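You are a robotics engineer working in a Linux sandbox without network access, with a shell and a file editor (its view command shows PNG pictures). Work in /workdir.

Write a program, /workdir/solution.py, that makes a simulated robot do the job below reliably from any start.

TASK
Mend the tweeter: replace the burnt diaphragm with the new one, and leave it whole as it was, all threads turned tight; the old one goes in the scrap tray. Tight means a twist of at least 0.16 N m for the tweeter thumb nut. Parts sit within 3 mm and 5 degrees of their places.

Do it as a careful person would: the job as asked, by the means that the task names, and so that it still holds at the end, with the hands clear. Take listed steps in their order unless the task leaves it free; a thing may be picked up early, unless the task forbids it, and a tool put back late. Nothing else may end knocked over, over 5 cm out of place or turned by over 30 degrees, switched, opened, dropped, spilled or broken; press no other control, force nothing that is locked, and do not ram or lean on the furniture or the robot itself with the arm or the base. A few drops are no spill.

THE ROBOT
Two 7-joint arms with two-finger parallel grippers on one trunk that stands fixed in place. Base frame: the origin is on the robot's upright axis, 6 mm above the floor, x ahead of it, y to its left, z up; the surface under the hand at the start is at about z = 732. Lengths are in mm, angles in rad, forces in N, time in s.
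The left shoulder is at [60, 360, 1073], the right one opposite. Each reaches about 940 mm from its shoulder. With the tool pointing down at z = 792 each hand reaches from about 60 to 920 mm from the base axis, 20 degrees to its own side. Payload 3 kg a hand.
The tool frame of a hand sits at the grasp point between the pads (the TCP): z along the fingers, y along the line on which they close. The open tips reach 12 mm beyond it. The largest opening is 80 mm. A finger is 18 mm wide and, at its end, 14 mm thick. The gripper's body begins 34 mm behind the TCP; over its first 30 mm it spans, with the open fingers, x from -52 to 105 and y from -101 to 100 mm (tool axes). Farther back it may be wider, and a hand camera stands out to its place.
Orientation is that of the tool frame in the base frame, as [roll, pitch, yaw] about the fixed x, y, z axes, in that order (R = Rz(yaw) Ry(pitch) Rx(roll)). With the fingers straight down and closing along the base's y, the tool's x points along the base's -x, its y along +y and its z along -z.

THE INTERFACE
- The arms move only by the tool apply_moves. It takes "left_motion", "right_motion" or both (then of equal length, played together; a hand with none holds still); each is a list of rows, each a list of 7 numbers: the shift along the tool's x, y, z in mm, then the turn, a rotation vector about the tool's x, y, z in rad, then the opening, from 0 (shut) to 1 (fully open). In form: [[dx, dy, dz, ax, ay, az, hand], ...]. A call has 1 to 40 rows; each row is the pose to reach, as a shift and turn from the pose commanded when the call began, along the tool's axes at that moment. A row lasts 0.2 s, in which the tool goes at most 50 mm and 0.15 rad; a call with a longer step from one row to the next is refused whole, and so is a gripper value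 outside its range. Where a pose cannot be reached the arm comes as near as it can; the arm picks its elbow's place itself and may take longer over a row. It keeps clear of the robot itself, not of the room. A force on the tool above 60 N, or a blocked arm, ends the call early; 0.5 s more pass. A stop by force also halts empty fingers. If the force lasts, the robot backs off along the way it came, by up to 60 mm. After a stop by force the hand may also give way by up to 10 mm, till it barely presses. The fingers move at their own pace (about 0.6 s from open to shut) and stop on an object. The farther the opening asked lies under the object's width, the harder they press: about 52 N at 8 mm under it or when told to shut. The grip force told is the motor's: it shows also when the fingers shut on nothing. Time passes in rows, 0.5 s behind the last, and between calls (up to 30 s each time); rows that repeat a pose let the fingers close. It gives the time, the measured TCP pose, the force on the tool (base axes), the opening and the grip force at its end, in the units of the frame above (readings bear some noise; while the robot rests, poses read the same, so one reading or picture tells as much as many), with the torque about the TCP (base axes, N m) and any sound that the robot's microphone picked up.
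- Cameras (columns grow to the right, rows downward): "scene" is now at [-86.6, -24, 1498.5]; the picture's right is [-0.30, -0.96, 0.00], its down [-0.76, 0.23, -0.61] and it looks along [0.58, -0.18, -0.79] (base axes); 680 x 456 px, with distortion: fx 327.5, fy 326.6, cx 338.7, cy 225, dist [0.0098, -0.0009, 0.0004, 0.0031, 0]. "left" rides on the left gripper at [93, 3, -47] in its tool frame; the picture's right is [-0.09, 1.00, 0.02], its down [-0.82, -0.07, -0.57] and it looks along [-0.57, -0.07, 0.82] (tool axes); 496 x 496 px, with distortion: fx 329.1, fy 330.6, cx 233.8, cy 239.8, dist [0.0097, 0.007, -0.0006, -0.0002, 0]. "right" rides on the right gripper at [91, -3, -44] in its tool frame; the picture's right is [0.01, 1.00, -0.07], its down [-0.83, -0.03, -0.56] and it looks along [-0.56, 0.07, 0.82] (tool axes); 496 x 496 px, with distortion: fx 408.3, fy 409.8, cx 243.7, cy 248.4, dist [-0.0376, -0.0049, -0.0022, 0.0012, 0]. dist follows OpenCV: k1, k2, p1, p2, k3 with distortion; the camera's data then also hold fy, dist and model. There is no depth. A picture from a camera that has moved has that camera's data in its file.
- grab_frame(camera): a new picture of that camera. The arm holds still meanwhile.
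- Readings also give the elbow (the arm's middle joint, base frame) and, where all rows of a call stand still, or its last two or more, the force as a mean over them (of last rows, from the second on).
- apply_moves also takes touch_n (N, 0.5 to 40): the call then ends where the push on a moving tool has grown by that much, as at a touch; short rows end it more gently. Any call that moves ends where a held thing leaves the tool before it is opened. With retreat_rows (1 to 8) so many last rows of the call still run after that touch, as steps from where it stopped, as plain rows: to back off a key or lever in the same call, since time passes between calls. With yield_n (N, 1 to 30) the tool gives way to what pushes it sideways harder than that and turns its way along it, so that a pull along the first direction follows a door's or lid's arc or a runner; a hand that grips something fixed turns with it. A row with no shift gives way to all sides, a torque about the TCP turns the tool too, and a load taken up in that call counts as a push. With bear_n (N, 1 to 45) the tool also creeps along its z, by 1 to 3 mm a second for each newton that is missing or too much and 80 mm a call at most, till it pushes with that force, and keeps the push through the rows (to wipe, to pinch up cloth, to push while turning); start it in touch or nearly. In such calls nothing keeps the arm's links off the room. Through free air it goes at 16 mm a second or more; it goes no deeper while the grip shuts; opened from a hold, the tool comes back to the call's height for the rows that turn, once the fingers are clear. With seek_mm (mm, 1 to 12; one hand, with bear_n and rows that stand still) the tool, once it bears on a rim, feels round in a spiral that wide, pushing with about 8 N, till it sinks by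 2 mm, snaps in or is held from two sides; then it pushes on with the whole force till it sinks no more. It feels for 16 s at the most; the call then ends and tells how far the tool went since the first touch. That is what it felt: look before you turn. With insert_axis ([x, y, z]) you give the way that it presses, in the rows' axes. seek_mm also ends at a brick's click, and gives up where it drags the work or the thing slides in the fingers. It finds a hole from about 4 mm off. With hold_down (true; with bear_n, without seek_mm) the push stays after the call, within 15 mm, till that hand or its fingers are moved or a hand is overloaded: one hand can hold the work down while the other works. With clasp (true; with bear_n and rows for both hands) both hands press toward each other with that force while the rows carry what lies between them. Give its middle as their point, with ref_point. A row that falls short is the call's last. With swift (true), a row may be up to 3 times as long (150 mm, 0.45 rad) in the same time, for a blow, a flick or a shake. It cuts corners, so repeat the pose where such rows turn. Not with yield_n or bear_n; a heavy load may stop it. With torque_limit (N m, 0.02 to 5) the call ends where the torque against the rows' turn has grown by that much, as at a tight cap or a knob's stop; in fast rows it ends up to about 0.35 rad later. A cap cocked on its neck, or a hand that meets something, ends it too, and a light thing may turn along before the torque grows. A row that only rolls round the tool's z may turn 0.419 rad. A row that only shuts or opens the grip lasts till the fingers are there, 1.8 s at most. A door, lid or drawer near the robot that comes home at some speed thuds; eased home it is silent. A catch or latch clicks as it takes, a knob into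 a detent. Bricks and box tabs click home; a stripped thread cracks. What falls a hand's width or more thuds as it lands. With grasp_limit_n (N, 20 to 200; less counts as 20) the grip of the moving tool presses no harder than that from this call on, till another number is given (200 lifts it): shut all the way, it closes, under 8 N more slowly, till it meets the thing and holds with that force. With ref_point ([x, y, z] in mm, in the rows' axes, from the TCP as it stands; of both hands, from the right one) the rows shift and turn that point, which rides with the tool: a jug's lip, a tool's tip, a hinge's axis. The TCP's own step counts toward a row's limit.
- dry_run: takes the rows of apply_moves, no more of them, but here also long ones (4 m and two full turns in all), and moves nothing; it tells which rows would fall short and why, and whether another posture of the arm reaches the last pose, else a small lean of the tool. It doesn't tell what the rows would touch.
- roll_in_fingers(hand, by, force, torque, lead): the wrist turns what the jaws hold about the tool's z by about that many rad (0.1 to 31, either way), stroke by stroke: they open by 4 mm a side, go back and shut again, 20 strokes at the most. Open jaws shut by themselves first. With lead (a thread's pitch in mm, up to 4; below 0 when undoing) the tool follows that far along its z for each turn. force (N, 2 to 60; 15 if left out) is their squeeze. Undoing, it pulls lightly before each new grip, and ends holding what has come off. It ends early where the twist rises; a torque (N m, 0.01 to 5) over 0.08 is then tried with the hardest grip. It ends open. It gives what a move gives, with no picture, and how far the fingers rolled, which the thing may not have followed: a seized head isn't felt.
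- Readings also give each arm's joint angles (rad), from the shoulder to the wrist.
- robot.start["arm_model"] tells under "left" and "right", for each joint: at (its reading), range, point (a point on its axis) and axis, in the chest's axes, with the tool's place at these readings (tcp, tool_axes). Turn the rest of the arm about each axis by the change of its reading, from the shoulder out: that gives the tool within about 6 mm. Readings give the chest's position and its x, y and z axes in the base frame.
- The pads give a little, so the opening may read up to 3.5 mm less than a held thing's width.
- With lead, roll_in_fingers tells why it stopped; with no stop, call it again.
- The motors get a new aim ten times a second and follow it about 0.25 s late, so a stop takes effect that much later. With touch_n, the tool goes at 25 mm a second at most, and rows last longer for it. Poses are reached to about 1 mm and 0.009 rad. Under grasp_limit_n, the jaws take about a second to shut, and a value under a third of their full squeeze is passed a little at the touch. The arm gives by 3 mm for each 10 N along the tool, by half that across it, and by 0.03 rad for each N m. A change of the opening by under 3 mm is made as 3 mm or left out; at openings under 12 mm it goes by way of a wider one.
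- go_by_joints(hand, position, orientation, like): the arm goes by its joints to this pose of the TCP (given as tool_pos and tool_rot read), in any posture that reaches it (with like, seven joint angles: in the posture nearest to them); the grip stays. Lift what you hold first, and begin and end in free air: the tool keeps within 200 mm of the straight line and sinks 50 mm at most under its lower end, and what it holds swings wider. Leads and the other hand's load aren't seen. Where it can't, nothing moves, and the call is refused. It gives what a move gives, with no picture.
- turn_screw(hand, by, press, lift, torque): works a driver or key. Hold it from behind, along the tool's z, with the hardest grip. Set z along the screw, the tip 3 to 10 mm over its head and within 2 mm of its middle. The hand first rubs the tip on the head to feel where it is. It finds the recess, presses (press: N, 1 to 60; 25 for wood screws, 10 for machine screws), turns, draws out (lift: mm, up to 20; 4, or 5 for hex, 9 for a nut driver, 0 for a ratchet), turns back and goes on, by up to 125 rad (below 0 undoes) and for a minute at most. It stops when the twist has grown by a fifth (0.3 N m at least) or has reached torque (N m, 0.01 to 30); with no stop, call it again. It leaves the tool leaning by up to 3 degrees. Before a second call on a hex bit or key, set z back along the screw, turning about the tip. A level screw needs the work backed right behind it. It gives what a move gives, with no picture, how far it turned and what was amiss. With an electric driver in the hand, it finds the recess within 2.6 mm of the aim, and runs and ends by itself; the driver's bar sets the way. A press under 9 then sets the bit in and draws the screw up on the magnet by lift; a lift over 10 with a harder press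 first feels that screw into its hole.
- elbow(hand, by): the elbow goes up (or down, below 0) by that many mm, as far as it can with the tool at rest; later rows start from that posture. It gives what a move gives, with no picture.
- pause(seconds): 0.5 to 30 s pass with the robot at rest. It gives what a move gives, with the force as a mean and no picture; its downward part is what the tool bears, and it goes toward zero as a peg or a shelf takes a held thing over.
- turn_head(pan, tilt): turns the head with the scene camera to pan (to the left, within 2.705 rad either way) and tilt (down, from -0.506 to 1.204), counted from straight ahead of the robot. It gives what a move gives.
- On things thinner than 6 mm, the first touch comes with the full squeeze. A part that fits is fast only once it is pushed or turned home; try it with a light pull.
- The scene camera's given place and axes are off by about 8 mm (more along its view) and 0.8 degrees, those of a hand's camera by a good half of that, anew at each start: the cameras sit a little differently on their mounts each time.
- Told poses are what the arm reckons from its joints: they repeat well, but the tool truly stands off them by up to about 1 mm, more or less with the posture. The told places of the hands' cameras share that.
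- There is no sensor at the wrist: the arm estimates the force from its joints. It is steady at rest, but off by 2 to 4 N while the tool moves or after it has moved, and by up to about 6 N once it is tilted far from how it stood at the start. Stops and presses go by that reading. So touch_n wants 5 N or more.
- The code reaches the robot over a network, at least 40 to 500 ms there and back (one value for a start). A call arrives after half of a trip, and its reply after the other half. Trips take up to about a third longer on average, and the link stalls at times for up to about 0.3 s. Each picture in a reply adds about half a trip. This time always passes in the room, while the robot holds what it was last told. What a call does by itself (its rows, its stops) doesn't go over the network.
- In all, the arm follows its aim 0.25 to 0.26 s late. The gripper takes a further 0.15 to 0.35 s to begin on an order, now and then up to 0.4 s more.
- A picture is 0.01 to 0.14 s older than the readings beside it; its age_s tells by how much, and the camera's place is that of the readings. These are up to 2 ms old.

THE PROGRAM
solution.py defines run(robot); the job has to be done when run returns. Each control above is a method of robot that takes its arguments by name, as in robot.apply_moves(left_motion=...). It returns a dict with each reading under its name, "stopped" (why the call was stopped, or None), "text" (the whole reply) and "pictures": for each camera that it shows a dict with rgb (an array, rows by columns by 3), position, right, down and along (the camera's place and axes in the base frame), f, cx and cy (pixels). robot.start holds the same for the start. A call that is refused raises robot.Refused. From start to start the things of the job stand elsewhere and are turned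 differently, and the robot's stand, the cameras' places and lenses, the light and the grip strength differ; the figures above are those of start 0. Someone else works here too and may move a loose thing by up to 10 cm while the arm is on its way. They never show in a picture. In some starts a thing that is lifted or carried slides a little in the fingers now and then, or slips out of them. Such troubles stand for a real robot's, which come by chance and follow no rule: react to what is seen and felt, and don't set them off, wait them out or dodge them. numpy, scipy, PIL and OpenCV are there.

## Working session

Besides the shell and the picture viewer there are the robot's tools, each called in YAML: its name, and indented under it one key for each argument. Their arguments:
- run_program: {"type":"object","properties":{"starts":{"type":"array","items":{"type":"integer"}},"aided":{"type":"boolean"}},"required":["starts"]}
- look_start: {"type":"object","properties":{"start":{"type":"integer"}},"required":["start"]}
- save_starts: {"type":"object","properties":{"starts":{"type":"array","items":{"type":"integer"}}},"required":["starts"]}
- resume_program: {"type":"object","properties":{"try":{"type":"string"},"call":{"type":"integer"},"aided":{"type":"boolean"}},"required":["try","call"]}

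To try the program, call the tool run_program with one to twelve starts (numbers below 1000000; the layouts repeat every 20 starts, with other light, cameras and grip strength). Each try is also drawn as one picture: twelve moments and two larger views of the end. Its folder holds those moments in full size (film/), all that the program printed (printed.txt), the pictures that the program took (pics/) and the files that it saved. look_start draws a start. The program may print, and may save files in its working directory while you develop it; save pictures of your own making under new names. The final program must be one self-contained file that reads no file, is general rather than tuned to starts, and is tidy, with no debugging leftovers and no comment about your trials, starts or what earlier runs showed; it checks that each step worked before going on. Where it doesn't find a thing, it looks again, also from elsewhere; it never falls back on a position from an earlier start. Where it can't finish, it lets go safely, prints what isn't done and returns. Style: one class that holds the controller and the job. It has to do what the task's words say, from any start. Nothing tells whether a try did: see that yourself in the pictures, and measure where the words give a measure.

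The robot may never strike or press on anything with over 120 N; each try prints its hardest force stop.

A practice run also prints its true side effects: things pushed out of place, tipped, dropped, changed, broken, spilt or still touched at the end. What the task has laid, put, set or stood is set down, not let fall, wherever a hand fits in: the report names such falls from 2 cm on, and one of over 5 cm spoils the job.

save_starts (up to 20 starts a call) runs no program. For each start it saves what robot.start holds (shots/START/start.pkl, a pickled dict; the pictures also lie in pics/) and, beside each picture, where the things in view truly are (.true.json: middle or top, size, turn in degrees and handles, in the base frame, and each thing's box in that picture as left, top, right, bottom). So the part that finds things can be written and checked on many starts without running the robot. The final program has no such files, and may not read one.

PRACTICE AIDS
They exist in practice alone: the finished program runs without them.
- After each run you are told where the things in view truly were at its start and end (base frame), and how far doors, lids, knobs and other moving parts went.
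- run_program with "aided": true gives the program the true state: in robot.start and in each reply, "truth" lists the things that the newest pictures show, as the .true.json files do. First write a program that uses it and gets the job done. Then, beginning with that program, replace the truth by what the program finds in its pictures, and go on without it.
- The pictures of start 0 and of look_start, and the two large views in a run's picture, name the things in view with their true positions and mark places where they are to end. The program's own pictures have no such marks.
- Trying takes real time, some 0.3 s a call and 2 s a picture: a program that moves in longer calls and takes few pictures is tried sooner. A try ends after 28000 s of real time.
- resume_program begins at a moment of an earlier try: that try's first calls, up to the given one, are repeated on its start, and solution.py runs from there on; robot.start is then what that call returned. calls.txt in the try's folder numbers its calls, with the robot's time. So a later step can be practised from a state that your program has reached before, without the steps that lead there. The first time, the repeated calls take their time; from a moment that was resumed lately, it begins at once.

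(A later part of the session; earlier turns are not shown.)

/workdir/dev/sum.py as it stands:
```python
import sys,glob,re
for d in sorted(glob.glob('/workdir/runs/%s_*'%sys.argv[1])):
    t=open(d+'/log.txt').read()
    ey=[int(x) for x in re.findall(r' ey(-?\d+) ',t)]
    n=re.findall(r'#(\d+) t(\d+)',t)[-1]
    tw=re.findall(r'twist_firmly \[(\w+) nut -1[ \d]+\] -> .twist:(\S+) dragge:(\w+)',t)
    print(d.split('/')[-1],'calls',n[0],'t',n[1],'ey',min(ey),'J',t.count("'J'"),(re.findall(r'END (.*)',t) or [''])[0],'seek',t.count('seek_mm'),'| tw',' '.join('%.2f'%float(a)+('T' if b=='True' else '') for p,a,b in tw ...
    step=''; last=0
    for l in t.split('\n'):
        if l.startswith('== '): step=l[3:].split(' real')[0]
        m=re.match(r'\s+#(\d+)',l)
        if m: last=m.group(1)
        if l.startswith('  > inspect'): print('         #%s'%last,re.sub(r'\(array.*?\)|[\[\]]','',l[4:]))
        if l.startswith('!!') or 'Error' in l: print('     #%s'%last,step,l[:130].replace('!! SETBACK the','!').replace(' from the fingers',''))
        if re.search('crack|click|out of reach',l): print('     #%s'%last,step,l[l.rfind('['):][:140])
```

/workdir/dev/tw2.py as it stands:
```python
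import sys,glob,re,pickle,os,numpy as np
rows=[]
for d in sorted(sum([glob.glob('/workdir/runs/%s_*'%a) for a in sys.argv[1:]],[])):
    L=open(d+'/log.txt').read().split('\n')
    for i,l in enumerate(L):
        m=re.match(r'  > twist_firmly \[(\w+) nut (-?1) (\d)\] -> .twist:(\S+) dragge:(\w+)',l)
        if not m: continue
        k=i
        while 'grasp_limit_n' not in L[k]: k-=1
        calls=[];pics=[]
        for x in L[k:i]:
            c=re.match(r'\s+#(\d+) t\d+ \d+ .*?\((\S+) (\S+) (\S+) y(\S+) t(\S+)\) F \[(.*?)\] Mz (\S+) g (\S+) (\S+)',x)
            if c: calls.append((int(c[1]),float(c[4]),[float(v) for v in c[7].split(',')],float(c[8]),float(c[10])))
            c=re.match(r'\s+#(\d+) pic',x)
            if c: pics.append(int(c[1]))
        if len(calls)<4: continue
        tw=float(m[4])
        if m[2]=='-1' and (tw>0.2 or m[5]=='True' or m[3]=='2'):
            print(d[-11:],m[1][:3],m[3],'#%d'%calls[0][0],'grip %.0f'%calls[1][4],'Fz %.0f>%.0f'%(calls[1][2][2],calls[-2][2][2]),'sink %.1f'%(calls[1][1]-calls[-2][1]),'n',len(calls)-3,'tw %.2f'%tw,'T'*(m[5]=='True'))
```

run_program:
  starts: [99,102,103,106,107,108,109,110,112,114,116,118]
  aided: true

```text
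start 99: the program ran to its end; ended at 1078 s after 575 calls; force stops 0; side effects: none; picture: runs/027_start99/film.png
truly, at the start (base frame, mm): horn tweeter magnet middle [663.0, 71.0, 768.0], turned -122.0 degrees; throat cover middle [663.0, 71.0, 799.0], turned -122.0 degrees; new diaphragm middle [674.0, -86.0, 748.0], turned -134.0 degrees; tweeter thumb nut middle [686.0, 108.0, 798.0], turned -75.0 degrees; tweeter thumb nut middle [639.0, 33.0, 797.0], turned -122.0 degrees; scrap top [511.0, -49.0, 745.0], turned 18.0 degrees; yellow plug middle [550.0, 320.0, 747.0], turned -127.0 degrees; yellow plug middle [547.0, 265.0, 747.0], turned -115.0 degrees; green plug middle [607.0, 378.0, 747.0], turned -78.0 degrees; green patch lead middle [505.0, 380.0, 744.0]; yellow patch lead middle [466.0, 331.0, 745.0]; green plug middle [579.0, 434.0, 747.0], turned -76.0 degrees; level meter middle [730.0, 299.0, 766.0], turned -113.0 degrees; dummy load middle [679.0, 493.0, 766.0], turned -84.0 degrees; orange plug middle [544.0, 534.0, 748.0], turned -59.0 degrees; scrap tray middle [511.0, -49.0, 752.0], turned 18.0 degrees
truly, at the end (base frame, mm): horn tweeter magnet middle [660.0, 77.0, 768.0], turned -125.0 degrees; throat cover middle [661.0, 78.0, 799.0], turned -125.0 degrees; new diaphragm middle [660.0, 77.0, 784.0], turned -131.0 degrees; tweeter thumb nut middle [686.0, 114.0, 797.0], turned -96.0 degrees; tweeter thumb nut middle [635.0, 41.0, 797.0], turned -60.0 degrees; burnt diaphragm middle [508.0, -52.0, 753.0], turned -116.0 degrees; scrap top [512.0, -48.0, 745.0], turned 18.0 degrees; scrap tray middle [512.0, -48.0, 752.0], turned 18.0 degrees; leaflet middle [915.0, 2.0, 865.0], turned -94.0 degrees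; level meter middle [730.0, 299.0, 766.0], turned -113.0 degrees; yellow plug middle [547.0, 265.0, 747.0], turned -115.0 degrees; yellow plug middle [550.0, 320.0, 747.0], turned -127.0 degrees; yellow patch lead middle [466.0, 331.0, 745.0]; green patch lead middle [505.0, 380.0, 744.0]; green plug middle [607.0, 378.0, 747.0], turned -78.0 degrees; green plug middle [579.0, 434.0, 747.0], turned -76.0 degrees
The tweeter is mended.

start 102: the program ran to its end; ended at 989 s after 513 calls; force stops 0; side effects: none; picture: runs/027_start102/film.png
truly, at the start (base frame, mm): horn tweeter magnet middle [421.0, -80.0, 770.0], turned -41.0 degrees; throat cover middle [421.0, -80.0, 803.0], turned -41.0 degrees; new diaphragm middle [420.0, -264.0, 748.0], turned 72.0 degrees; tweeter thumb nut middle [384.0, -49.0, 801.0], turned -41.0 degrees; tweeter thumb nut middle [457.0, -112.0, 801.0], turned -41.0 degrees; scrap top [557.0, -255.0, 743.0], turned -130.0 degrees; yellow plug middle [456.0, 274.0, 746.0], turned -157.0 degrees; level meter middle [613.0, 261.0, 766.0], turned -77.0 degrees; yellow plug middle [499.0, 317.0, 747.0], turned -138.0 degrees; leaflet middle [774.0, -47.0, 867.0], turned -79.0 degrees; scrap tray middle [557.0, -255.0, 750.0], turned -130.0 degrees; green patch lead middle [425.0, 343.0, 743.0]; yellow patch lead middle [413.0, 359.0, 746.0]; green plug middle [506.0, 399.0, 746.0], turned -49.0 degrees; green plug middle [487.0, 402.0, 746.0], turned -46.0 degrees
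truly, at the end (base frame, mm): horn tweeter magnet middle [417.0, -81.0, 770.0], turned -38.0 degrees; throat cover middle [418.0, -82.0, 803.0], turned -38.0 degrees; new diaphragm middle [417.0, -82.0, 787.0], turned 169.0 degrees; tweeter thumb nut middle [380.0, -52.0, 801.0], turned -173.0 degrees; tweeter thumb nut middle [455.0, -111.0, 801.0], turned -167.0 degrees; burnt diaphragm middle [556.0, -257.0, 752.0], turned -172.0 degrees; scrap top [558.0, -255.0, 743.0], turned -130.0 degrees; scrap tray middle [558.0, -255.0, 750.0], turned -130.0 degrees; yellow patch lead middle [413.0, 359.0, 746.0]; green patch lead middle [425.0, 343.0, 743.0]; orange plug middle [432.0, 463.0, 747.0], turned -67.0 degrees; green plug middle [487.0, 402.0, 746.0], turned -46.0 degrees; green plug middle [506.0, 399.0, 746.0], turned -49.0 degrees; yellow plug middle [499.0, 317.0, 747.0], turned -138.0 degrees; yellow plug middle [456.0, 274.0, 746.0], turned -157.0 degrees; leaflet middle [774.0, -47.0, 867.0], turned -79.0 degrees
The tweeter is mended.

start 103: the program ran to its end; ended at 1062 s after 595 calls; force stops 0; side effects: none; picture: runs/027_start103/film.png
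truly, at the start (base frame, mm): horn tweeter magnet middle [384.0, -124.0, 767.0], turned -106.0 degrees; throat cover middle [384.0, -124.0, 796.0], turned -106.0 degrees; new diaphragm middle [541.0, -208.0, 749.0], turned 13.0 degrees; tweeter thumb nut middle [396.0, -84.0, 795.0], turned -163.0 degrees; tweeter thumb nut middle [373.0, -164.0, 795.0], turned 51.0 degrees; scrap top [519.0, -399.0, 745.0], turned 137.0 degrees; scrap tray middle [519.0, -399.0, 752.0], turned 137.0 degrees; yellow patch lead middle [463.0, 57.0, 744.0]; yellow plug middle [566.0, 82.0, 747.0], turned -64.0 degrees; yellow plug middle [496.0, 149.0, 747.0], turned -28.0 degrees; level meter middle [669.0, 57.0, 766.0], turned -62.0 degrees; green plug middle [580.0, 219.0, 747.0], turned -109.0 degrees; green patch lead middle [498.0, 269.0, 744.0]; leaflet middle [773.0, -300.0, 875.0], turned -107.0 degrees; orange plug middle [546.0, 313.0, 748.0], turned -56.0 degrees; green plug middle [596.0, 296.0, 747.0], turned -81.0 degrees
truly, at the end (base frame, mm): horn tweeter magnet middle [396.0, -121.0, 767.0], turned -118.0 degrees; throat cover middle [397.0, -121.0, 796.0], turned -118.0 degrees; new diaphragm middle [396.0, -122.0, 782.0], turned 15.0 degrees; tweeter thumb nut middle [416.0, -84.0, 794.0], turned 154.0 degrees; tweeter thumb nut middle [376.0, -158.0, 794.0], turned -68.0 degrees; burnt diaphragm middle [520.0, -401.0, 753.0], turned -177.0 degrees; scrap top [520.0, -399.0, 745.0], turned 137.0 degrees; yellow patch lead middle [463.0, 57.0, 744.0]; yellow plug middle [566.0, 82.0, 747.0], turned -64.0 degrees; yellow plug middle [496.0, 149.0, 747.0], turned -28.0 degrees; blue plug middle [532.0, 471.0, 748.0], turned -71.0 degrees; scrap tray middle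 [520.0, -399.0, 752.0], turned 137.0 degrees; orange plug middle [546.0, 313.0, 748.0], turned -56.0 degrees; green patch lead middle [498.0, 269.0, 744.0]; level meter middle [669.0, 57.0, 766.0], turned -62.0 degrees; green plug middle [596.0, 296.0, 747.0], turned -81.0 degrees
The tweeter is mended.

start 106: the program ran to its end; ended at 955 s after 526 calls; force stops 0; side effects: none; picture: runs/027_start106/film.png
truly, at the start (base frame, mm): horn tweeter magnet middle [600.0, 12.0, 771.0], turned -26.0 degrees; throat cover middle [600.0, 12.0, 804.0], turned -26.0 degrees; new diaphragm middle [518.0, -257.0, 749.0], turned 51.0 degrees; tweeter thumb nut middle [556.0, 33.0, 803.0], turned 169.0 degrees; tweeter thumb nut middle [644.0, -9.0, 803.0], turned -100.0 degrees; scrap top [638.0, -224.0, 745.0], turned 121.0 degrees; yellow plug middle [586.0, 156.0, 747.0], turned -135.0 degrees; yellow patch lead middle [525.0, 244.0, 744.0]; yellow plug middle [615.0, 235.0, 747.0], turned -124.0 degrees; green patch lead middle [533.0, 306.0, 746.0]; level meter middle [715.0, 208.0, 765.0], turned -60.0 degrees; green plug middle [617.0, 317.0, 747.0], turned -43.0 degrees; scrap tray middle [638.0, -224.0, 752.0], turned 121.0 degrees; green plug middle [595.0, 397.0, 747.0], turned -44.0 degrees; orange plug middle [578.0, 414.0, 748.0], turned -57.0 degrees; dummy load middle [717.0, 399.0, 765.0], turned -89.0 degrees
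truly, at the end (base frame, mm): horn tweeter magnet middle [601.0, 13.0, 771.0], turned -28.0 degrees; throat cover middle [601.0, 14.0, 804.0], turned -28.0 degrees; new diaphragm middle [601.0, 13.0, 788.0], turned 144.0 degrees; tweeter thumb nut middle [558.0, 35.0, 802.0], turned 177.0 degrees; tweeter thumb nut middle [644.0, -10.0, 802.0], turned -98.0 degrees; burnt diaphragm middle [636.0, -224.0, 753.0], turned -103.0 degrees; scrap top [638.0, -224.0, 745.0], turned 121.0 degrees; yellow plug middle [586.0, 156.0, 747.0], turned -135.0 degrees; level meter middle [715.0, 208.0, 765.0], turned -60.0 degrees; yellow plug middle [615.0, 235.0, 747.0], turned -124.0 degrees; scrap tray middle [638.0, -224.0, 752.0], turned 121.0 degrees; yellow patch lead middle [525.0, 244.0, 744.0]; green patch lead middle [533.0, 306.0, 746.0]; green plug middle [617.0, 317.0, 747.0], turned -43.0 degrees; orange plug middle [578.0, 414.0, 748.0], turned -57.0 degrees; green plug middle [595.0, 397.0, 747.0], turned -44.0 degrees
The tweeter is mended.

start 107: the program ran to its end; ended at 1270 s after 729 calls; force stops 0; side effects: none; picture: runs/027_start107/film.png
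truly, at the start (base frame, mm): horn tweeter magnet middle [523.0, -145.0, 771.0], turned -123.0 degrees; throat cover middle [523.0, -145.0, 800.0], turned -123.0 degrees; new diaphragm middle [687.0, -74.0, 752.0], turned 129.0 degrees; tweeter thumb nut middle [546.0, -109.0, 798.0], turned -123.0 degrees; tweeter thumb nut middle [500.0, -180.0, 798.0], turned 51.0 degrees; burnt diaphragm middle [523.0, -145.0, 786.0], turned -123.0 degrees; scrap top [708.0, -277.0, 748.0], turned -145.0 degrees; yellow plug middle [618.0, 160.0, 751.0], turned -79.0 degrees; level meter middle [777.0, 151.0, 771.0], turned -68.0 degrees; yellow plug middle [590.0, 185.0, 752.0], turned -40.0 degrees; green plug middle [617.0, 244.0, 751.0], turned -89.0 degrees; green plug middle [624.0, 271.0, 751.0], turned -102.0 degrees; yellow patch lead middle [525.0, 134.0, 748.0]; dummy load middle [735.0, 338.0, 771.0], turned -89.0 degrees; green patch lead middle [529.0, 269.0, 748.0]; orange plug middle [580.0, 370.0, 752.0], turned -66.0 degrees
truly, at the end (base frame, mm): horn tweeter magnet middle [527.0, -148.0, 771.0], turned -132.0 degrees; throat cover middle [527.0, -147.0, 800.0], turned -132.0 degrees; new diaphragm middle [528.0, -147.0, 786.0], turned 163.0 degrees; tweeter thumb nut middle [555.0, -116.0, 798.0], turned 89.0 degrees; tweeter thumb nut middle [499.0, -179.0, 798.0], turned -124.0 degrees; burnt diaphragm middle [708.0, -280.0, 756.0], turned -98.0 degrees; scrap top [708.0, -277.0, 748.0], turned -145.0 degrees; scrap tray middle [708.0, -277.0, 755.0], turned -145.0 degrees; yellow patch lead middle [525.0, 134.0, 748.0]; orange plug middle [580.0, 370.0, 752.0], turned -66.0 degrees; green patch lead middle [529.0, 269.0, 748.0]; yellow plug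 middle [618.0, 160.0, 751.0], turned -79.0 degrees; yellow plug middle [590.0, 185.0, 752.0], turned -40.0 degrees; blue plug middle [576.0, 525.0, 752.0], turned -57.0 degrees; green plug middle [624.0, 271.0, 751.0], turned -102.0 degrees; green plug middle [617.0, 244.0, 751.0], turned -89.0 degrees
The tweeter is mended.

start 108: the program ran to its end; ended at 1021 s after 579 calls; force stops 0; side effects: none; picture: runs/027_start108/film.png
truly, at the start (base frame, mm): horn tweeter magnet middle [654.0, 18.0, 771.0], turned -72.0 degrees; throat cover middle [654.0, 18.0, 802.0], turned -72.0 degrees; new diaphragm middle [455.0, -117.0, 750.0], turned -149.0 degrees; tweeter thumb nut middle [640.0, 61.0, 801.0], turned 71.0 degrees; tweeter thumb nut middle [668.0, -26.0, 800.0], turned -72.0 degrees; scrap top [638.0, -161.0, 746.0], turned 175.0 degrees; scrap tray middle [638.0, -161.0, 753.0], turned 175.0 degrees; yellow plug middle [574.0, 249.0, 749.0], turned -88.0 degrees; yellow plug middle [550.0, 285.0, 749.0], turned -100.0 degrees; leaflet middle [861.0, -152.0, 885.0], turned -89.0 degrees; yellow patch lead middle [469.0, 262.0, 745.0]; green plug middle [557.0, 318.0, 749.0], turned -97.0 degrees; level meter middle [749.0, 235.0, 770.0], turned -90.0 degrees; green patch lead middle [457.0, 351.0, 745.0]; green plug middle [545.0, 391.0, 749.0], turned -86.0 degrees; orange plug middle [568.0, 444.0, 750.0], turned -93.0 degrees
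truly, at the end (base frame, mm): horn tweeter magnet middle [654.0, 17.0, 771.0], turned -73.0 degrees; throat cover middle [654.0, 17.0, 802.0], turned -73.0 degrees; new diaphragm middle [654.0, 17.0, 787.0], turned -118.0 degrees; tweeter thumb nut middle [641.0, 61.0, 800.0], turned -116.0 degrees; tweeter thumb nut middle [668.0, -26.0, 800.0], turned 100.0 degrees; burnt diaphragm middle [635.0, -160.0, 754.0], turned -140.0 degrees; scrap top [638.0, -161.0, 746.0], turned 175.0 degrees; scrap tray middle [638.0, -161.0, 753.0], turned 175.0 degrees; leaflet middle [861.0, -152.0, 885.0], turned -89.0 degrees; level meter middle [749.0, 235.0, 770.0], turned -90.0 degrees; yellow plug middle [574.0, 249.0, 749.0], turned -88.0 degrees; green patch lead middle [457.0, 351.0, 745.0]; yellow plug middle [550.0, 285.0, 749.0], turned -100.0 degrees; green plug middle [545.0, 391.0, 749.0], turned -86.0 degrees; yellow patch lead middle [469.0, 262.0, 745.0]; green plug middle [557.0, 318.0, 749.0], turned -97.0 degrees
The tweeter is mended.

start 109: the program ran to its end; ended at 1110 s after 529 calls; force stops 0; side effects: none; picture: runs/027_start109/film.png
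truly, at the start (base frame, mm): horn tweeter magnet middle [428.0, -190.0, 759.0], turned -84.0 degrees; throat cover middle [428.0, -190.0, 790.0], turned -84.0 degrees; new diaphragm middle [521.0, -20.0, 738.0], turned -40.0 degrees; tweeter thumb nut middle [423.0, -145.0, 788.0], turned -84.0 degrees; tweeter thumb nut middle [433.0, -236.0, 789.0], turned -143.0 degrees; burnt diaphragm middle [428.0, -190.0, 775.0], turned -84.0 degrees; scrap top [579.0, -181.0, 734.0], turned 110.0 degrees; leaflet middle [811.0, -132.0, 869.0], turned -88.0 degrees; level meter middle [636.0, 279.0, 757.0], turned -77.0 degrees; scrap tray middle [579.0, -181.0, 742.0], turned 110.0 degrees; yellow plug middle [511.0, 302.0, 737.0], turned -129.0 degrees; yellow plug middle [422.0, 249.0, 737.0], turned -151.0 degrees; green plug middle [461.0, 321.0, 737.0], turned -102.0 degrees
truly, at the end (base frame, mm): horn tweeter magnet middle [434.0, -188.0, 759.0], turned -83.0 degrees; throat cover middle [435.0, -188.0, 790.0], turned -82.0 degrees; new diaphragm middle [434.0, -188.0, 775.0], turned -18.0 degrees; tweeter thumb nut middle [428.0, -143.0, 788.0], turned 90.0 degrees; tweeter thumb nut middle [440.0, -233.0, 788.0], turned 178.0 degrees; burnt diaphragm middle [579.0, -180.0, 743.0], turned -115.0 degrees; scrap top [579.0, -181.0, 734.0], turned 110.0 degrees; scrap tray middle [579.0, -181.0, 742.0], turned 110.0 degrees; green plug middle [439.0, 389.0, 737.0], turned -87.0 degrees; yellow patch lead middle [402.0, 340.0, 735.0]; green patch lead middle [358.0, 356.0, 733.0]; orange plug middle [432.0, 460.0, 738.0], turned -61.0 degrees; green plug middle [461.0, 321.0, 737.0], turned -102.0 degrees; yellow plug middle [422.0, 249.0, 737.0], turned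 -151.0 degrees; yellow plug middle [511.0, 302.0, 737.0], turned -129.0 degrees; dummy load middle [574.0, 456.0, 757.0], turned -83.0 degrees
The tweeter is mended.

start 110: the program ran to its end; ended at 1008 s after 523 calls; force stops 0; side effects: none; picture: runs/027_start110/film.png
truly, at the start (base frame, mm): horn tweeter magnet middle [695.0, -65.0, 771.0], turned -113.0 degrees; throat cover middle [695.0, -65.0, 804.0], turned -113.0 degrees; new diaphragm middle [568.0, -108.0, 750.0], turned -10.0 degrees; tweeter thumb nut middle [714.0, -21.0, 802.0], turned 113.0 degrees; tweeter thumb nut middle [676.0, -108.0, 802.0], turned -113.0 degrees; scrap top [548.0, -376.0, 746.0], turned 116.0 degrees; scrap tray middle [548.0, -376.0, 753.0], turned 116.0 degrees; yellow plug middle [610.0, 184.0, 749.0], turned -98.0 degrees; yellow plug middle [603.0, 258.0, 749.0], turned -92.0 degrees; level meter middle [801.0, 196.0, 770.0], turned -134.0 degrees; yellow patch lead middle [513.0, 226.0, 745.0]; green plug middle [662.0, 312.0, 749.0], turned -91.0 degrees; green patch lead middle [568.0, 341.0, 745.0]; green plug middle [663.0, 368.0, 749.0], turned -91.0 degrees; dummy load middle [783.0, 401.0, 770.0], turned -91.0 degrees; orange plug middle [608.0, 427.0, 750.0], turned -78.0 degrees
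truly, at the end (base frame, mm): horn tweeter magnet middle [695.0, -64.0, 771.0], turned -114.0 degrees; throat cover middle [695.0, -64.0, 804.0], turned -115.0 degrees; new diaphragm middle [695.0, -64.0, 788.0], turned 30.0 degrees; tweeter thumb nut middle [714.0, -21.0, 802.0], turned 147.0 degrees; tweeter thumb nut middle [676.0, -107.0, 802.0], turned -166.0 degrees; burnt diaphragm middle [549.0, -375.0, 754.0], turned -17.0 degrees; scrap top [548.0, -376.0, 746.0], turned 116.0 degrees; leaflet middle [958.0, -108.0, 882.0], turned -88.0 degrees; level meter middle [801.0, 196.0, 770.0], turned -134.0 degrees; yellow plug middle [610.0, 184.0, 749.0], turned -98.0 degrees; green patch lead middle [568.0, 341.0, 745.0]; yellow patch lead middle [513.0, 226.0, 745.0]; orange plug middle [608.0, 427.0, 750.0], turned -78.0 degrees; yellow plug middle [603.0, 258.0, 749.0], turned -92.0 degrees; scrap tray middle [548.0, -376.0, 753.0], turned 116.0 degrees; green plug middle [663.0, 368.0, 749.0], turned -91.0 degrees
The tweeter is mended.

start 112: the program ran to its end; ended at 975 s after 534 calls; force stops 0; side effects: none; picture: runs/027_start112/film.png
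truly, at the start (base frame, mm): horn tweeter magnet middle [526.0, -47.0, 763.0], turned -67.0 degrees; throat cover middle [526.0, -47.0, 794.0], turned -67.0 degrees; new diaphragm middle [382.0, -96.0, 743.0], turned 0.0 degrees; tweeter thumb nut middle [509.0, -6.0, 793.0], turned 130.0 degrees; tweeter thumb nut middle [543.0, -88.0, 792.0], turned 131.0 degrees; burnt diaphragm middle [526.0, -47.0, 779.0], turned -67.0 degrees; scrap top [543.0, -210.0, 739.0], turned -135.0 degrees; scrap tray middle [543.0, -210.0, 746.0], turned -135.0 degrees; level meter middle [650.0, 224.0, 763.0], turned -123.0 degrees; yellow plug middle [474.0, 250.0, 742.0], turned -90.0 degrees; yellow plug middle [485.0, 303.0, 742.0], turned -94.0 degrees; green plug middle [486.0, 330.0, 742.0], turned -85.0 degrees; yellow patch lead middle [386.0, 283.0, 739.0]; green plug middle [489.0, 354.0, 742.0], turned -101.0 degrees; green patch lead middle [395.0, 346.0, 739.0]; dummy load middle [597.0, 432.0, 763.0], turned -85.0 degrees
truly, at the end (base frame, mm): horn tweeter magnet middle [524.0, -49.0, 763.0], turned -62.0 degrees; throat cover middle [524.0, -48.0, 794.0], turned -62.0 degrees; new diaphragm middle [524.0, -49.0, 779.0], turned 42.0 degrees; tweeter thumb nut middle [503.0, -9.0, 792.0], turned -164.0 degrees; tweeter thumb nut middle [545.0, -88.0, 792.0], turned 21.0 degrees; burnt diaphragm middle [545.0, -215.0, 747.0], turned -91.0 degrees; scrap top [544.0, -210.0, 739.0], turned -135.0 degrees; scrap tray middle [544.0, -210.0, 746.0], turned -135.0 degrees; leaflet middle [857.0, -98.0, 878.0], turned -84.0 degrees; green patch lead middle [395.0, 346.0, 739.0]; level meter middle [650.0, 224.0, 763.0], turned -123.0 degrees; green plug middle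 [489.0, 354.0, 742.0], turned -101.0 degrees; green plug middle [486.0, 330.0, 742.0], turned -85.0 degrees; orange plug middle [473.0, 466.0, 743.0], turned -78.0 degrees; yellow patch lead middle [386.0, 283.0, 739.0]; yellow plug middle [485.0, 303.0, 742.0], turned -94.0 degrees
The tweeter is mended.

start 114: the program ran to its end; ended at 1406 s after 769 calls; force stops 0; side effects: none; picture: runs/027_start114/film.png
truly, at the start (base frame, mm): horn tweeter magnet middle [632.0, -250.0, 762.0], turned -116.0 degrees; throat cover middle [632.0, -250.0, 794.0], turned -116.0 degrees; new diaphragm middle [539.0, -429.0, 741.0], turned -132.0 degrees; tweeter thumb nut middle [653.0, -208.0, 794.0], turned -17.0 degrees; tweeter thumb nut middle [612.0, -291.0, 793.0], turned 153.0 degrees; scrap top [697.0, -385.0, 737.0], turned -82.0 degrees; yellow plug middle [665.0, 40.0, 739.0], turned -90.0 degrees; yellow patch lead middle [578.0, 89.0, 736.0]; yellow plug middle [666.0, 158.0, 739.0], turned -67.0 degrees; level meter middle [824.0, 67.0, 757.0], turned -62.0 degrees; green plug middle [683.0, 213.0, 739.0], turned -86.0 degrees; green patch lead middle [609.0, 261.0, 736.0]; green plug middle [709.0, 268.0, 739.0], turned -101.0 degrees; orange plug middle [684.0, 300.0, 740.0], turned -73.0 degrees; dummy load middle [820.0, 263.0, 757.0], turned -95.0 degrees; scrap tray middle [697.0, -385.0, 744.0], turned -82.0 degrees
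truly, at the end (base frame, mm): horn tweeter magnet middle [631.0, -239.0, 762.0], turned -108.0 degrees; throat cover middle [631.0, -239.0, 794.0], turned -107.0 degrees; new diaphragm middle [631.0, -240.0, 778.0], turned -86.0 degrees; tweeter thumb nut middle [645.0, -195.0, 792.0], turned -83.0 degrees; tweeter thumb nut middle [617.0, -283.0, 792.0], turned -168.0 degrees; burnt diaphragm middle [696.0, -388.0, 745.0], turned -128.0 degrees; scrap top [697.0, -385.0, 737.0], turned -82.0 degrees; scrap tray middle [697.0, -385.0, 744.0], turned -82.0 degrees; leaflet middle [938.0, -272.0, 866.0], turned -86.0 degrees; yellow plug middle [665.0, 40.0, 739.0], turned -90.0 degrees; yellow patch lead middle [578.0, 89.0, 736.0]; level meter middle [824.0, 67.0, 757.0], turned -62.0 degrees; green patch lead middle [609.0, 261.0, 736.0]
The tweeter is mended.

start 116: the program ran to its end; ended at 995 s after 562 calls; force stops 0; side effects: none; picture: runs/027_start116/film.png
truly, at the start (base frame, mm): horn tweeter magnet middle [685.0, -35.0, 766.0], turned -130.0 degrees; throat cover middle [685.0, -35.0, 798.0], turned -130.0 degrees; new diaphragm middle [555.0, -246.0, 745.0], turned 14.0 degrees; tweeter thumb nut middle [715.0, 1.0, 797.0], turned -39.0 degrees; tweeter thumb nut middle [655.0, -70.0, 796.0], turned -130.0 degrees; scrap top [676.0, -356.0, 741.0], turned -143.0 degrees; scrap tray middle [676.0, -356.0, 748.0], turned -143.0 degrees; yellow patch lead middle [630.0, 170.0, 740.0]; leaflet middle [909.0, -224.0, 877.0], turned -91.0 degrees
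truly, at the end (base frame, mm): horn tweeter magnet middle [680.0, -30.0, 766.0], turned -143.0 degrees; throat cover middle [681.0, -30.0, 798.0], turned -143.0 degrees; new diaphragm middle [681.0, -31.0, 783.0], turned -9.0 degrees; tweeter thumb nut middle [717.0, -2.0, 796.0], turned 168.0 degrees; tweeter thumb nut middle [643.0, -59.0, 796.0], turned -6.0 degrees; burnt diaphragm middle [677.0, -355.0, 749.0], turned -99.0 degrees; scrap top [676.0, -356.0, 741.0], turned -143.0 degrees; yellow plug middle [723.0, 126.0, 744.0], turned -99.0 degrees; yellow patch lead middle [630.0, 170.0, 740.0]; level meter middle [837.0, 159.0, 764.0], turned -78.0 degrees; yellow plug middle [723.0, 198.0, 744.0], turned -92.0 degrees; leaflet middle [909.0, -224.0, 877.0], turned -91.0 degrees; green plug middle [706.0, 262.0, 744.0], turned -97.0 degrees; scrap tray middle [676.0, -356.0, 748.0], turned -143.0 degrees; green patch lead middle [606.0, 305.0, 740.0]; orange plug middle [656.0, 432.0, 745.0], turned -145.0 degrees
The tweeter is mended.

start 118: the program ran to its end; ended at 1026 s after 500 calls; force stops 0; side effects: none; picture: runs/027_start118/film.png
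truly, at the start (base frame, mm): horn tweeter magnet middle [629.0, -18.0, 772.0], turned -81.0 degrees; throat cover middle [629.0, -18.0, 802.0], turned -81.0 degrees; new diaphragm middle [460.0, -365.0, 753.0], turned 105.0 degrees; tweeter thumb nut middle [622.0, 25.0, 800.0], turned -81.0 degrees; tweeter thumb nut middle [635.0, -61.0, 801.0], turned 66.0 degrees; scrap top [679.0, -264.0, 749.0], turned -85.0 degrees; scrap tray middle [679.0, -264.0, 756.0], turned -85.0 degrees; yellow patch lead middle [513.0, 189.0, 748.0]; yellow plug middle [575.0, 120.0, 751.0], turned -123.0 degrees; yellow plug middle [609.0, 185.0, 751.0], turned -82.0 degrees; leaflet middle [922.0, -256.0, 884.0], turned -86.0 degrees; green patch lead middle [575.0, 275.0, 748.0]
truly, at the end (base frame, mm): horn tweeter magnet middle [626.0, -14.0, 772.0], turned -85.0 degrees; throat cover middle [626.0, -14.0, 802.0], turned -84.0 degrees; new diaphragm middle [626.0, -14.0, 788.0], turned 155.0 degrees; tweeter thumb nut middle [622.0, 29.0, 800.0], turned 177.0 degrees; tweeter thumb nut middle [630.0, -57.0, 800.0], turned 128.0 degrees; burnt diaphragm middle [676.0, -268.0, 757.0], turned -130.0 degrees; scrap top [679.0, -264.0, 749.0], turned -85.0 degrees; yellow plug middle [575.0, 120.0, 751.0], turned -123.0 degrees; level meter middle [748.0, 166.0, 770.0], turned -86.0 degrees; yellow plug middle [609.0, 185.0, 751.0], turned -82.0 degrees; yellow patch lead middle [513.0, 189.0, 748.0]; scrap tray middle [679.0, -264.0, 756.0], turned -85.0 degrees; green patch lead middle [575.0, 275.0, 748.0]; green plug middle [668.0, 289.0, 751.0], turned -62.0 degrees; orange plug middle [604.0, 405.0, 752.0], turned -140.0 degrees; leaflet middle [922.0, -256.0, 884.0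], turned -86.0 degrees
The tweeter is mended.
```

```bash
cd /workdir/dev && python sum.py 027; python tw2.py 027 | tail -30; ls ../runs/027_start99 | grep -v x_; cat ../runs/027_start99/printed.txt
```

```text
027_start102 calls 513 t 989 ey -367 J 10 real 1671 cpu 83 seek 0 | tw 0.01 -0.01 0.01 0.01 0.28 0.44 0.45 -0.02 -0.01 0.27 0.23 0.25
027_start103 calls 595 t 1062 ey -385 J 18 real 1972 cpu 107 seek 0 | tw -0.10 -0.04 -0.02 0.01 0.32T 0.16T 0.26T -0.02 -0.00 -0.07 0.08 0.05 -0.00 0.17 0.30T 0.31T 0.26
     #230 reach [cover] ! cover is no longer where it was
         #240 inspect cover -> True , '(506.6 -152.8 741.9 y161.9 t0.1)')
027_start106 calls 526 t 955 ey -352 J 10 real 1774 cpu 85 seek 0 | tw -0.14 0.17 0.01 0.08 -0.04 0.18 0.42 0.33 0.35 -0.10 0.13 -0.00 -0.15 0.36 0.40 0.36
027_start107 calls 729 t 1270 ey -360 J 15 real 2082 cpu 109 seek 0 | tw -0.01 0.10 0.06 0.07 0.16 0.46T 0.34T 0.17T 0.05 0.03 -0.02 0.10 0.20 0.32 0.36 0.26T
     #382 reach [second nut] ! second nut is no longer where it was
         #395 inspect second nut -> True , '(719.2 -128.9 773.5 y-60.0 t179.6)')
         #431 inspect second nut -> True , '(585.1 -11.2 751.9 y3.1 t78.1)')
     #457 set_down [(758.2 -165.3 777.4 y124.2 t61.9)] ['right hand out of reach, approached as far as the arm can: row 1 (row 1: the arm is stretched; short by 3.0 mm and 0.105 rad)']
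         #468 inspect second nut -> True , '(759.1 -161.4 751.9 y24.9 t77.9)')
     #479 reach [second nut] ! second nut slipped
         #492 inspect second nut -> True , '(797.2 -231.3 751.9 y-151.7 t78.5)')
     #524 set_down [(752.5 -156.9 782.7 y124.2 t67.6)] ['right hand out of reach, approached as far as the arm can: row 5 (row 5: the arm is stretched; short by 2.0 mm and 0.087 rad)']
     #525 set_down [(752.5 -156.9 782.7 y124.2 t67.6)] ['right hand out of reach, approached as far as the arm can: row 1 (row 1: the arm is stretched; short by 2.0 mm and 0.087 rad)']
         #537 inspect second nut -> True , '(763.7 -156.3 751.9 y35.0 t77.6)')
     #561 set_down [(755.8 -161.8 779.5 y124.2 t64.2)] ['right hand out of reach, approached as far as the arm can: row 5 (row 5: the arm is stretched; short by 2.0 mm and 0.052 rad)']
     #562 set_down [(755.8 -161.8 779.5 y124.2 t64.2)] ['right hand out of reach, approached as far as the arm can: row 1 (row 1: the arm is stretched; short by 2.0 mm and 0.052 rad)']
         #574 inspect second nut -> True , '(758.8 -165.4 745.5 y-119.8 t0.2)')
027_start108 calls 579 t 1021 ey -345 J 7 real 1825 cpu 85 seek 0 | tw 0.07 0.03 -0.01 0.01 -0.02 0.01 0.06 -0.10 0.03 -0.02 0.13 0.23 0.32T 0.42T -0.04 0.06 0.06 0.05 0.10 -0.01 0.39 0.19 0.16 0.22 0.22 0.21
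     #191 reach [new diaphragm] ! new diaphragm is no longer where it was
         #202 inspect new diaphragm -> True , '(451.5 -46.2 743.8 y60.0 t0.6)')
027_start109 calls 529 t 1110 ey -362 J 15 real 1808 cpu 83 seek 0 | tw -0.02 0.04 0.01 -0.00 0.02 0.02 0.41 0.59 0.71 0.09 -0.01 -0.00 0.29 0.51 0.73
     #251 reach [first nut] ! first nut slipped
         #263 inspect first nut -> True , '(616.2 -41.9 731.6 y-120.2 t1.0)')
027_start110 calls 523 t 1008 ey -405 J 6 real 1825 cpu 84 seek 0 | tw -0.03 0.09 0.18 -0.06 0.12 0.33 0.17T 0.51T 0.01 -0.09 -0.00 0.19 0.36 0.13T 0.35T
027_start112 calls 534 t 975 ey -352 J 9 real 1772 cpu 86 seek 0 | tw 0.07 0.08 0.07 0.09 0.04 0.03 0.16 0.32 0.45 0.50 0.10 0.05 0.03 0.45 0.39 0.42
027_start114 calls 769 t 1406 ey -391 J 15 real 2151 cpu 117 seek 1 | tw 0.08 0.01 -0.05 0.23 0.34 0.42 -0.03 -0.02 -0.05 -0.00 0.38 0.21 0.31
     #139 reach [second nut 8 -0.800] ! second nut slipped
         #153 inspect second nut -> True , '(562.2 -273.8 764.5 y0.0 t179.2)')
         #192 inspect second nut -> True , '(533.9 -98.8 740.6 y41.1 t78.1)')
         #229 inspect second nut -> True , '(534.2 -202.0 740.6 y33.2 t77.5)')
     #255 set_down [(742.7 -206.8 770.7 y97.8 t67.6)] ['right hand out of reach, approached as far as the arm can: row 2 (row 2: the arm is stretched; short by 3.0 mm and 0.122 rad)']
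     #256 set_down [(742.7 -206.8 770.7 y97.8 t67.6)] ['right hand out of reach, approached as far as the arm can: row 2 (row 2: the arm is stretched; short by 3.0 mm and 0.105 rad)']
         #267 inspect second nut -> True , '(742.2 -209.3 733.6 y-31.6 t0.3)')
     #399 reach [first nut] ! first nut is no longer where it was
         #410 inspect first nut -> True , '(484.4 -69.6 744.4 y92.5 t89.5)')
         #447 inspect first nut -> True , '(551.9 -151.0 733.6 y33.3 t0.1)')
     #587 reach [second nut] ! second nut slipped
         #602 inspect second nut -> True , '(758.6 -248.4 733.6 y-60.1 t0.5)')
     #613 hunt [second nut] ! second nut slipped
         #625 inspect second nut -> True , '(758.1 -248.9 733.6 y-0.2 t0.3)')
027_start116 calls 562 t 995 ey -358 J 2 real 1902 cpu 106 seek 0 | tw 0.04 -0.04 0.05 0.02 0.34 0.36 0.39 -0.01 -0.01 0.05 0.02 0.04 0.34 0.36 0.24
     #143 reach [cover] ! cover slipped
         #156 inspect cover -> True , '(683.6 -35.4 774.7 y-132.4 t0.4)')
     #400 reach [second nut] ! second nut slipped
         #410 inspect second nut -> True , '(552.6 -71.3 737.7 y-179.8 t0.2)')
027_start118 calls 500 t 1026 ey -369 J 4 real 1934 cpu 83 seek 0 | tw 0.11 -0.19 -0.07 0.07 0.17 0.34 0.27 0.27 0.16 0.12 -0.15 0.32 0.39 0.26
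027_start99 calls 575 t 1078 ey -337 J 6 real 1863 cpu 95 seek 0 | tw 0.04 0.03 0.07 0.07 0.07 0.34 0.30 0.26 -0.01 0.01 -0.00 -0.06 0.01 0.38 0.30 0.39
     #234 reach [first nut] ! first nut is no longer where it was
         #245 inspect first nut -> True , '(432.6 71.8 748.5 y126.9 t79.0)')
         #283 inspect first nut -> True , '(488.7 71.3 741.8 y0.0 t0.4)')
27_start112 fir 6 #387 grip 46 Fz 14>22 sink 1.5 n 4 tw 0.32 
27_start112 fir 2 #397 grip 46 Fz 13>19 sink 2.7 n 2 tw 0.45 
27_start112 fir 2 #403 grip 46 Fz 14>20 sink 2.6 n 2 tw 0.50 
27_start112 sec 6 #505 grip 46 Fz 15>19 sink 1.5 n 6 tw 0.45 
27_start112 sec 2 #519 grip 46 Fz 14>18 sink 2.3 n 2 tw 0.39 
27_start112 sec 2 #525 grip 46 Fz 15>19 sink 2.4 n 2 tw 0.42 
27_start114 fir 6 #550 grip 43 Fz 11>20 sink 1.7 n 7 tw 0.23 
27_start114 fir 2 #566 grip 43 Fz 10>20 sink 1.5 n 2 tw 0.34 
27_start114 fir 2 #572 grip 43 Fz 12>21 sink 1.8 n 2 tw 0.42 
27_start114 sec 6 #736 grip 44 Fz 14>19 sink 1.1 n 7 tw 0.38 
27_start114 sec 2 #752 grip 43 Fz 13>20 sink 0.8 n 3 tw 0.21 
27_start114 sec 2 #760 grip 43 Fz 15>18 sink 0.7 n 2 tw 0.31 
27_start116 fir 6 #359 grip 52 Fz 11>21 sink 0.7 n 6 tw 0.34 
27_start116 fir 2 #373 grip 52 Fz 11>19 sink 0.3 n 3 tw 0.36 
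27_start116 fir 2 #381 grip 52 Fz 13>18 sink 1.8 n 3 tw 0.39 
27_start116 sec 6 #533 grip 52 Fz 12>23 sink 0.2 n 6 tw 0.34 
27_start116 sec 2 #547 grip 52 Fz 12>23 sink 1.4 n 2 tw 0.36 
27_start116 sec 2 #553 grip 52 Fz 14>20 sink 0.7 n 2 tw 0.24 
27_start118 fir 6 #356 grip 47 Fz 9>23 sink 0.4 n 5 tw 0.34 
27_start118 fir 2 #368 grip 45 Fz 13>22 sink 1.4 n 3 tw 0.27 
27_start118 fir 2 #376 grip 46 Fz 13>20 sink 1.5 n 2 tw 0.27 
27_start118 sec 6 #471 grip 46 Fz 12>17 sink 1.6 n 6 tw 0.32 
27_start118 sec 2 #485 grip 45 Fz 13>18 sink 1.4 n 2 tw 0.39 
27_start118 sec 2 #491 grip 46 Fz 13>18 sink 2.2 n 2 tw 0.26 
027_start99 fir 6 #402 grip 33 Fz 9>15 sink 0.9 n 5 tw 0.34 
027_start99 fir 2 #414 grip 33 Fz 7>15 sink 0.9 n 2 tw 0.30 
027_start99 fir 2 #420 grip 33 Fz 10>12 sink 0.6 n 2 tw 0.26 
027_start99 sec 6 #546 grip 33 Fz 11>13 sink 0.6 n 5 tw 0.38 
027_start99 sec 2 #558 grip 33 Fz 12>15 sink 0.8 n 2 tw 0.30 
027_start99 sec 2 #564 grip 33 Fz 11>15 sink 0.5 n 3 tw 0.39 
calls.txt
film
film.png
log.txt
pics
printed.txt
solution.py
The tweeter is mended.
```

View /workdir/runs/027_start114/film.png

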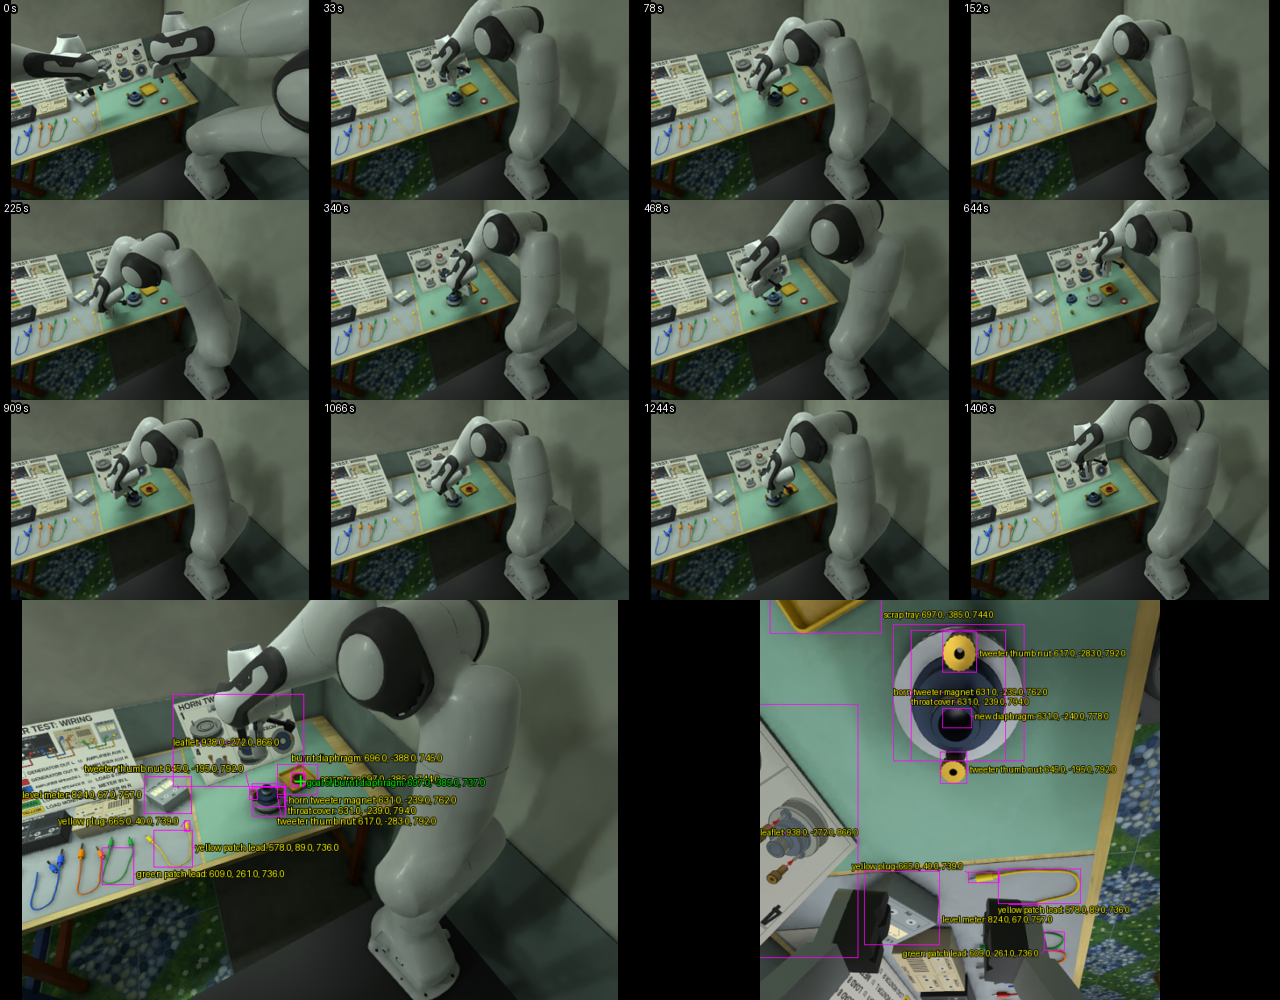

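```bash
cd /workdir/runs && grep -l -i "crack" */log.txt | head; grep -h "twist_firmly" */log.txt | grep -o "twist:[0-9.]*" | cut -d: -f2 | sort -n | tail -15 | tr '\n' ' '; echo; grep -n -E "ey-(39|40)" 027_start110/log.txt | cut -c1-200 | head -20; grep -n -E "ey-(38|39|40)" 027_start114/log.txt | cut -c1-200 | head
```

```text
0.510 0.510 0.510 0.510 0.510 0.510 0.520 0.540 0.540 0.550 0.590 0.600 0.650 0.710 0.730 
322:    #170 t389 3  (549.5 -376.0 847.4 y163.5 t0.2) F [2.5, 0.3, 0.1] Mz -0.06 g 55.5 25.8 ey-405 j-0.5/-2.7  
572:    #331 t632 1  (695.9 -388.0 789.4 y53.0 t0.5) F [-0.8, 1.0, 0.3] Mz 0.0 g 54.7 24.3 ey-380 j-0.1/-0.9  
574:    #332 t632 1  (696.0 -388.0 789.8 y53.0 t0.3) F [-1.2, 1.2, 1.0] Mz -0.01 g 54.7 24.2 ey-381 j-0.1/-0.9  
576:    #333 t635 10 {'touch_n': 8} (696.4 -387.9 762.4 y53.0 t0.5) F [-1.4, -1.4, 1.1] Mz 0.02 g 54.7 24.2 ey-382 j-0.1/-0.9  
578:    #334 t640 24 {'touch_n': 8} (696.8 -387.8 754.7 y53.0 t0.3) F [-0.9, -0.1, 0.8] Mz -0.03 g 54.7 24.3 ey-381 j-0.1/-0.9 stopped in row 19 TOUCH's li ["stopped in row 19 (right hand): the force 
581:    #335 t641 2  (695.3 -388.4 754.6 y53.0 t0.3) F [-1.9, -1.2, 1.7] Mz -0.04 g 63.9 0.1 ey-382 j-0.1/-0.9  
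583:    #336 t643 5  (696.0 -388.5 842.1 y53.0 t0.4) F [-2.5, -1.8, 0.2] Mz -0.07 g 63.9 0.1 ey-380 j-0.1/-0.9  
597:    #344 t652 5  (537.5 -428.9 804.2 y30.5 t0.2) F [-1.6, -0.9, 1.2] Mz 0.05 g 69.7 0.0 ey-386 j-0.1/-0.7  
598:    #345 t653 1  (537.6 -428.6 786.1 y30.5 t0.3) F [-1.3, -0.1, 0.7] Mz -0.08 g 69.7 0.1 ey-388 j-0.1/-0.7  
601:    #347 t657 13 {'touch_n': 8} (537.5 -429.6 752.1 y30.0 t0.2) F [-1.8, -0.8, 0.4] Mz 0.08 g 69.7 0.1 ey-391 j-0.1/-0.7  
602:    #348 t658 2 {'grasp_limit_n': 25} (537.9 -429.1 752.2 y29.5 t0.3) F [-1.2, -0.5, 0.8] Mz 0.11 g 54.4 24.5 ey-388 j-0.1/-0.7  
```

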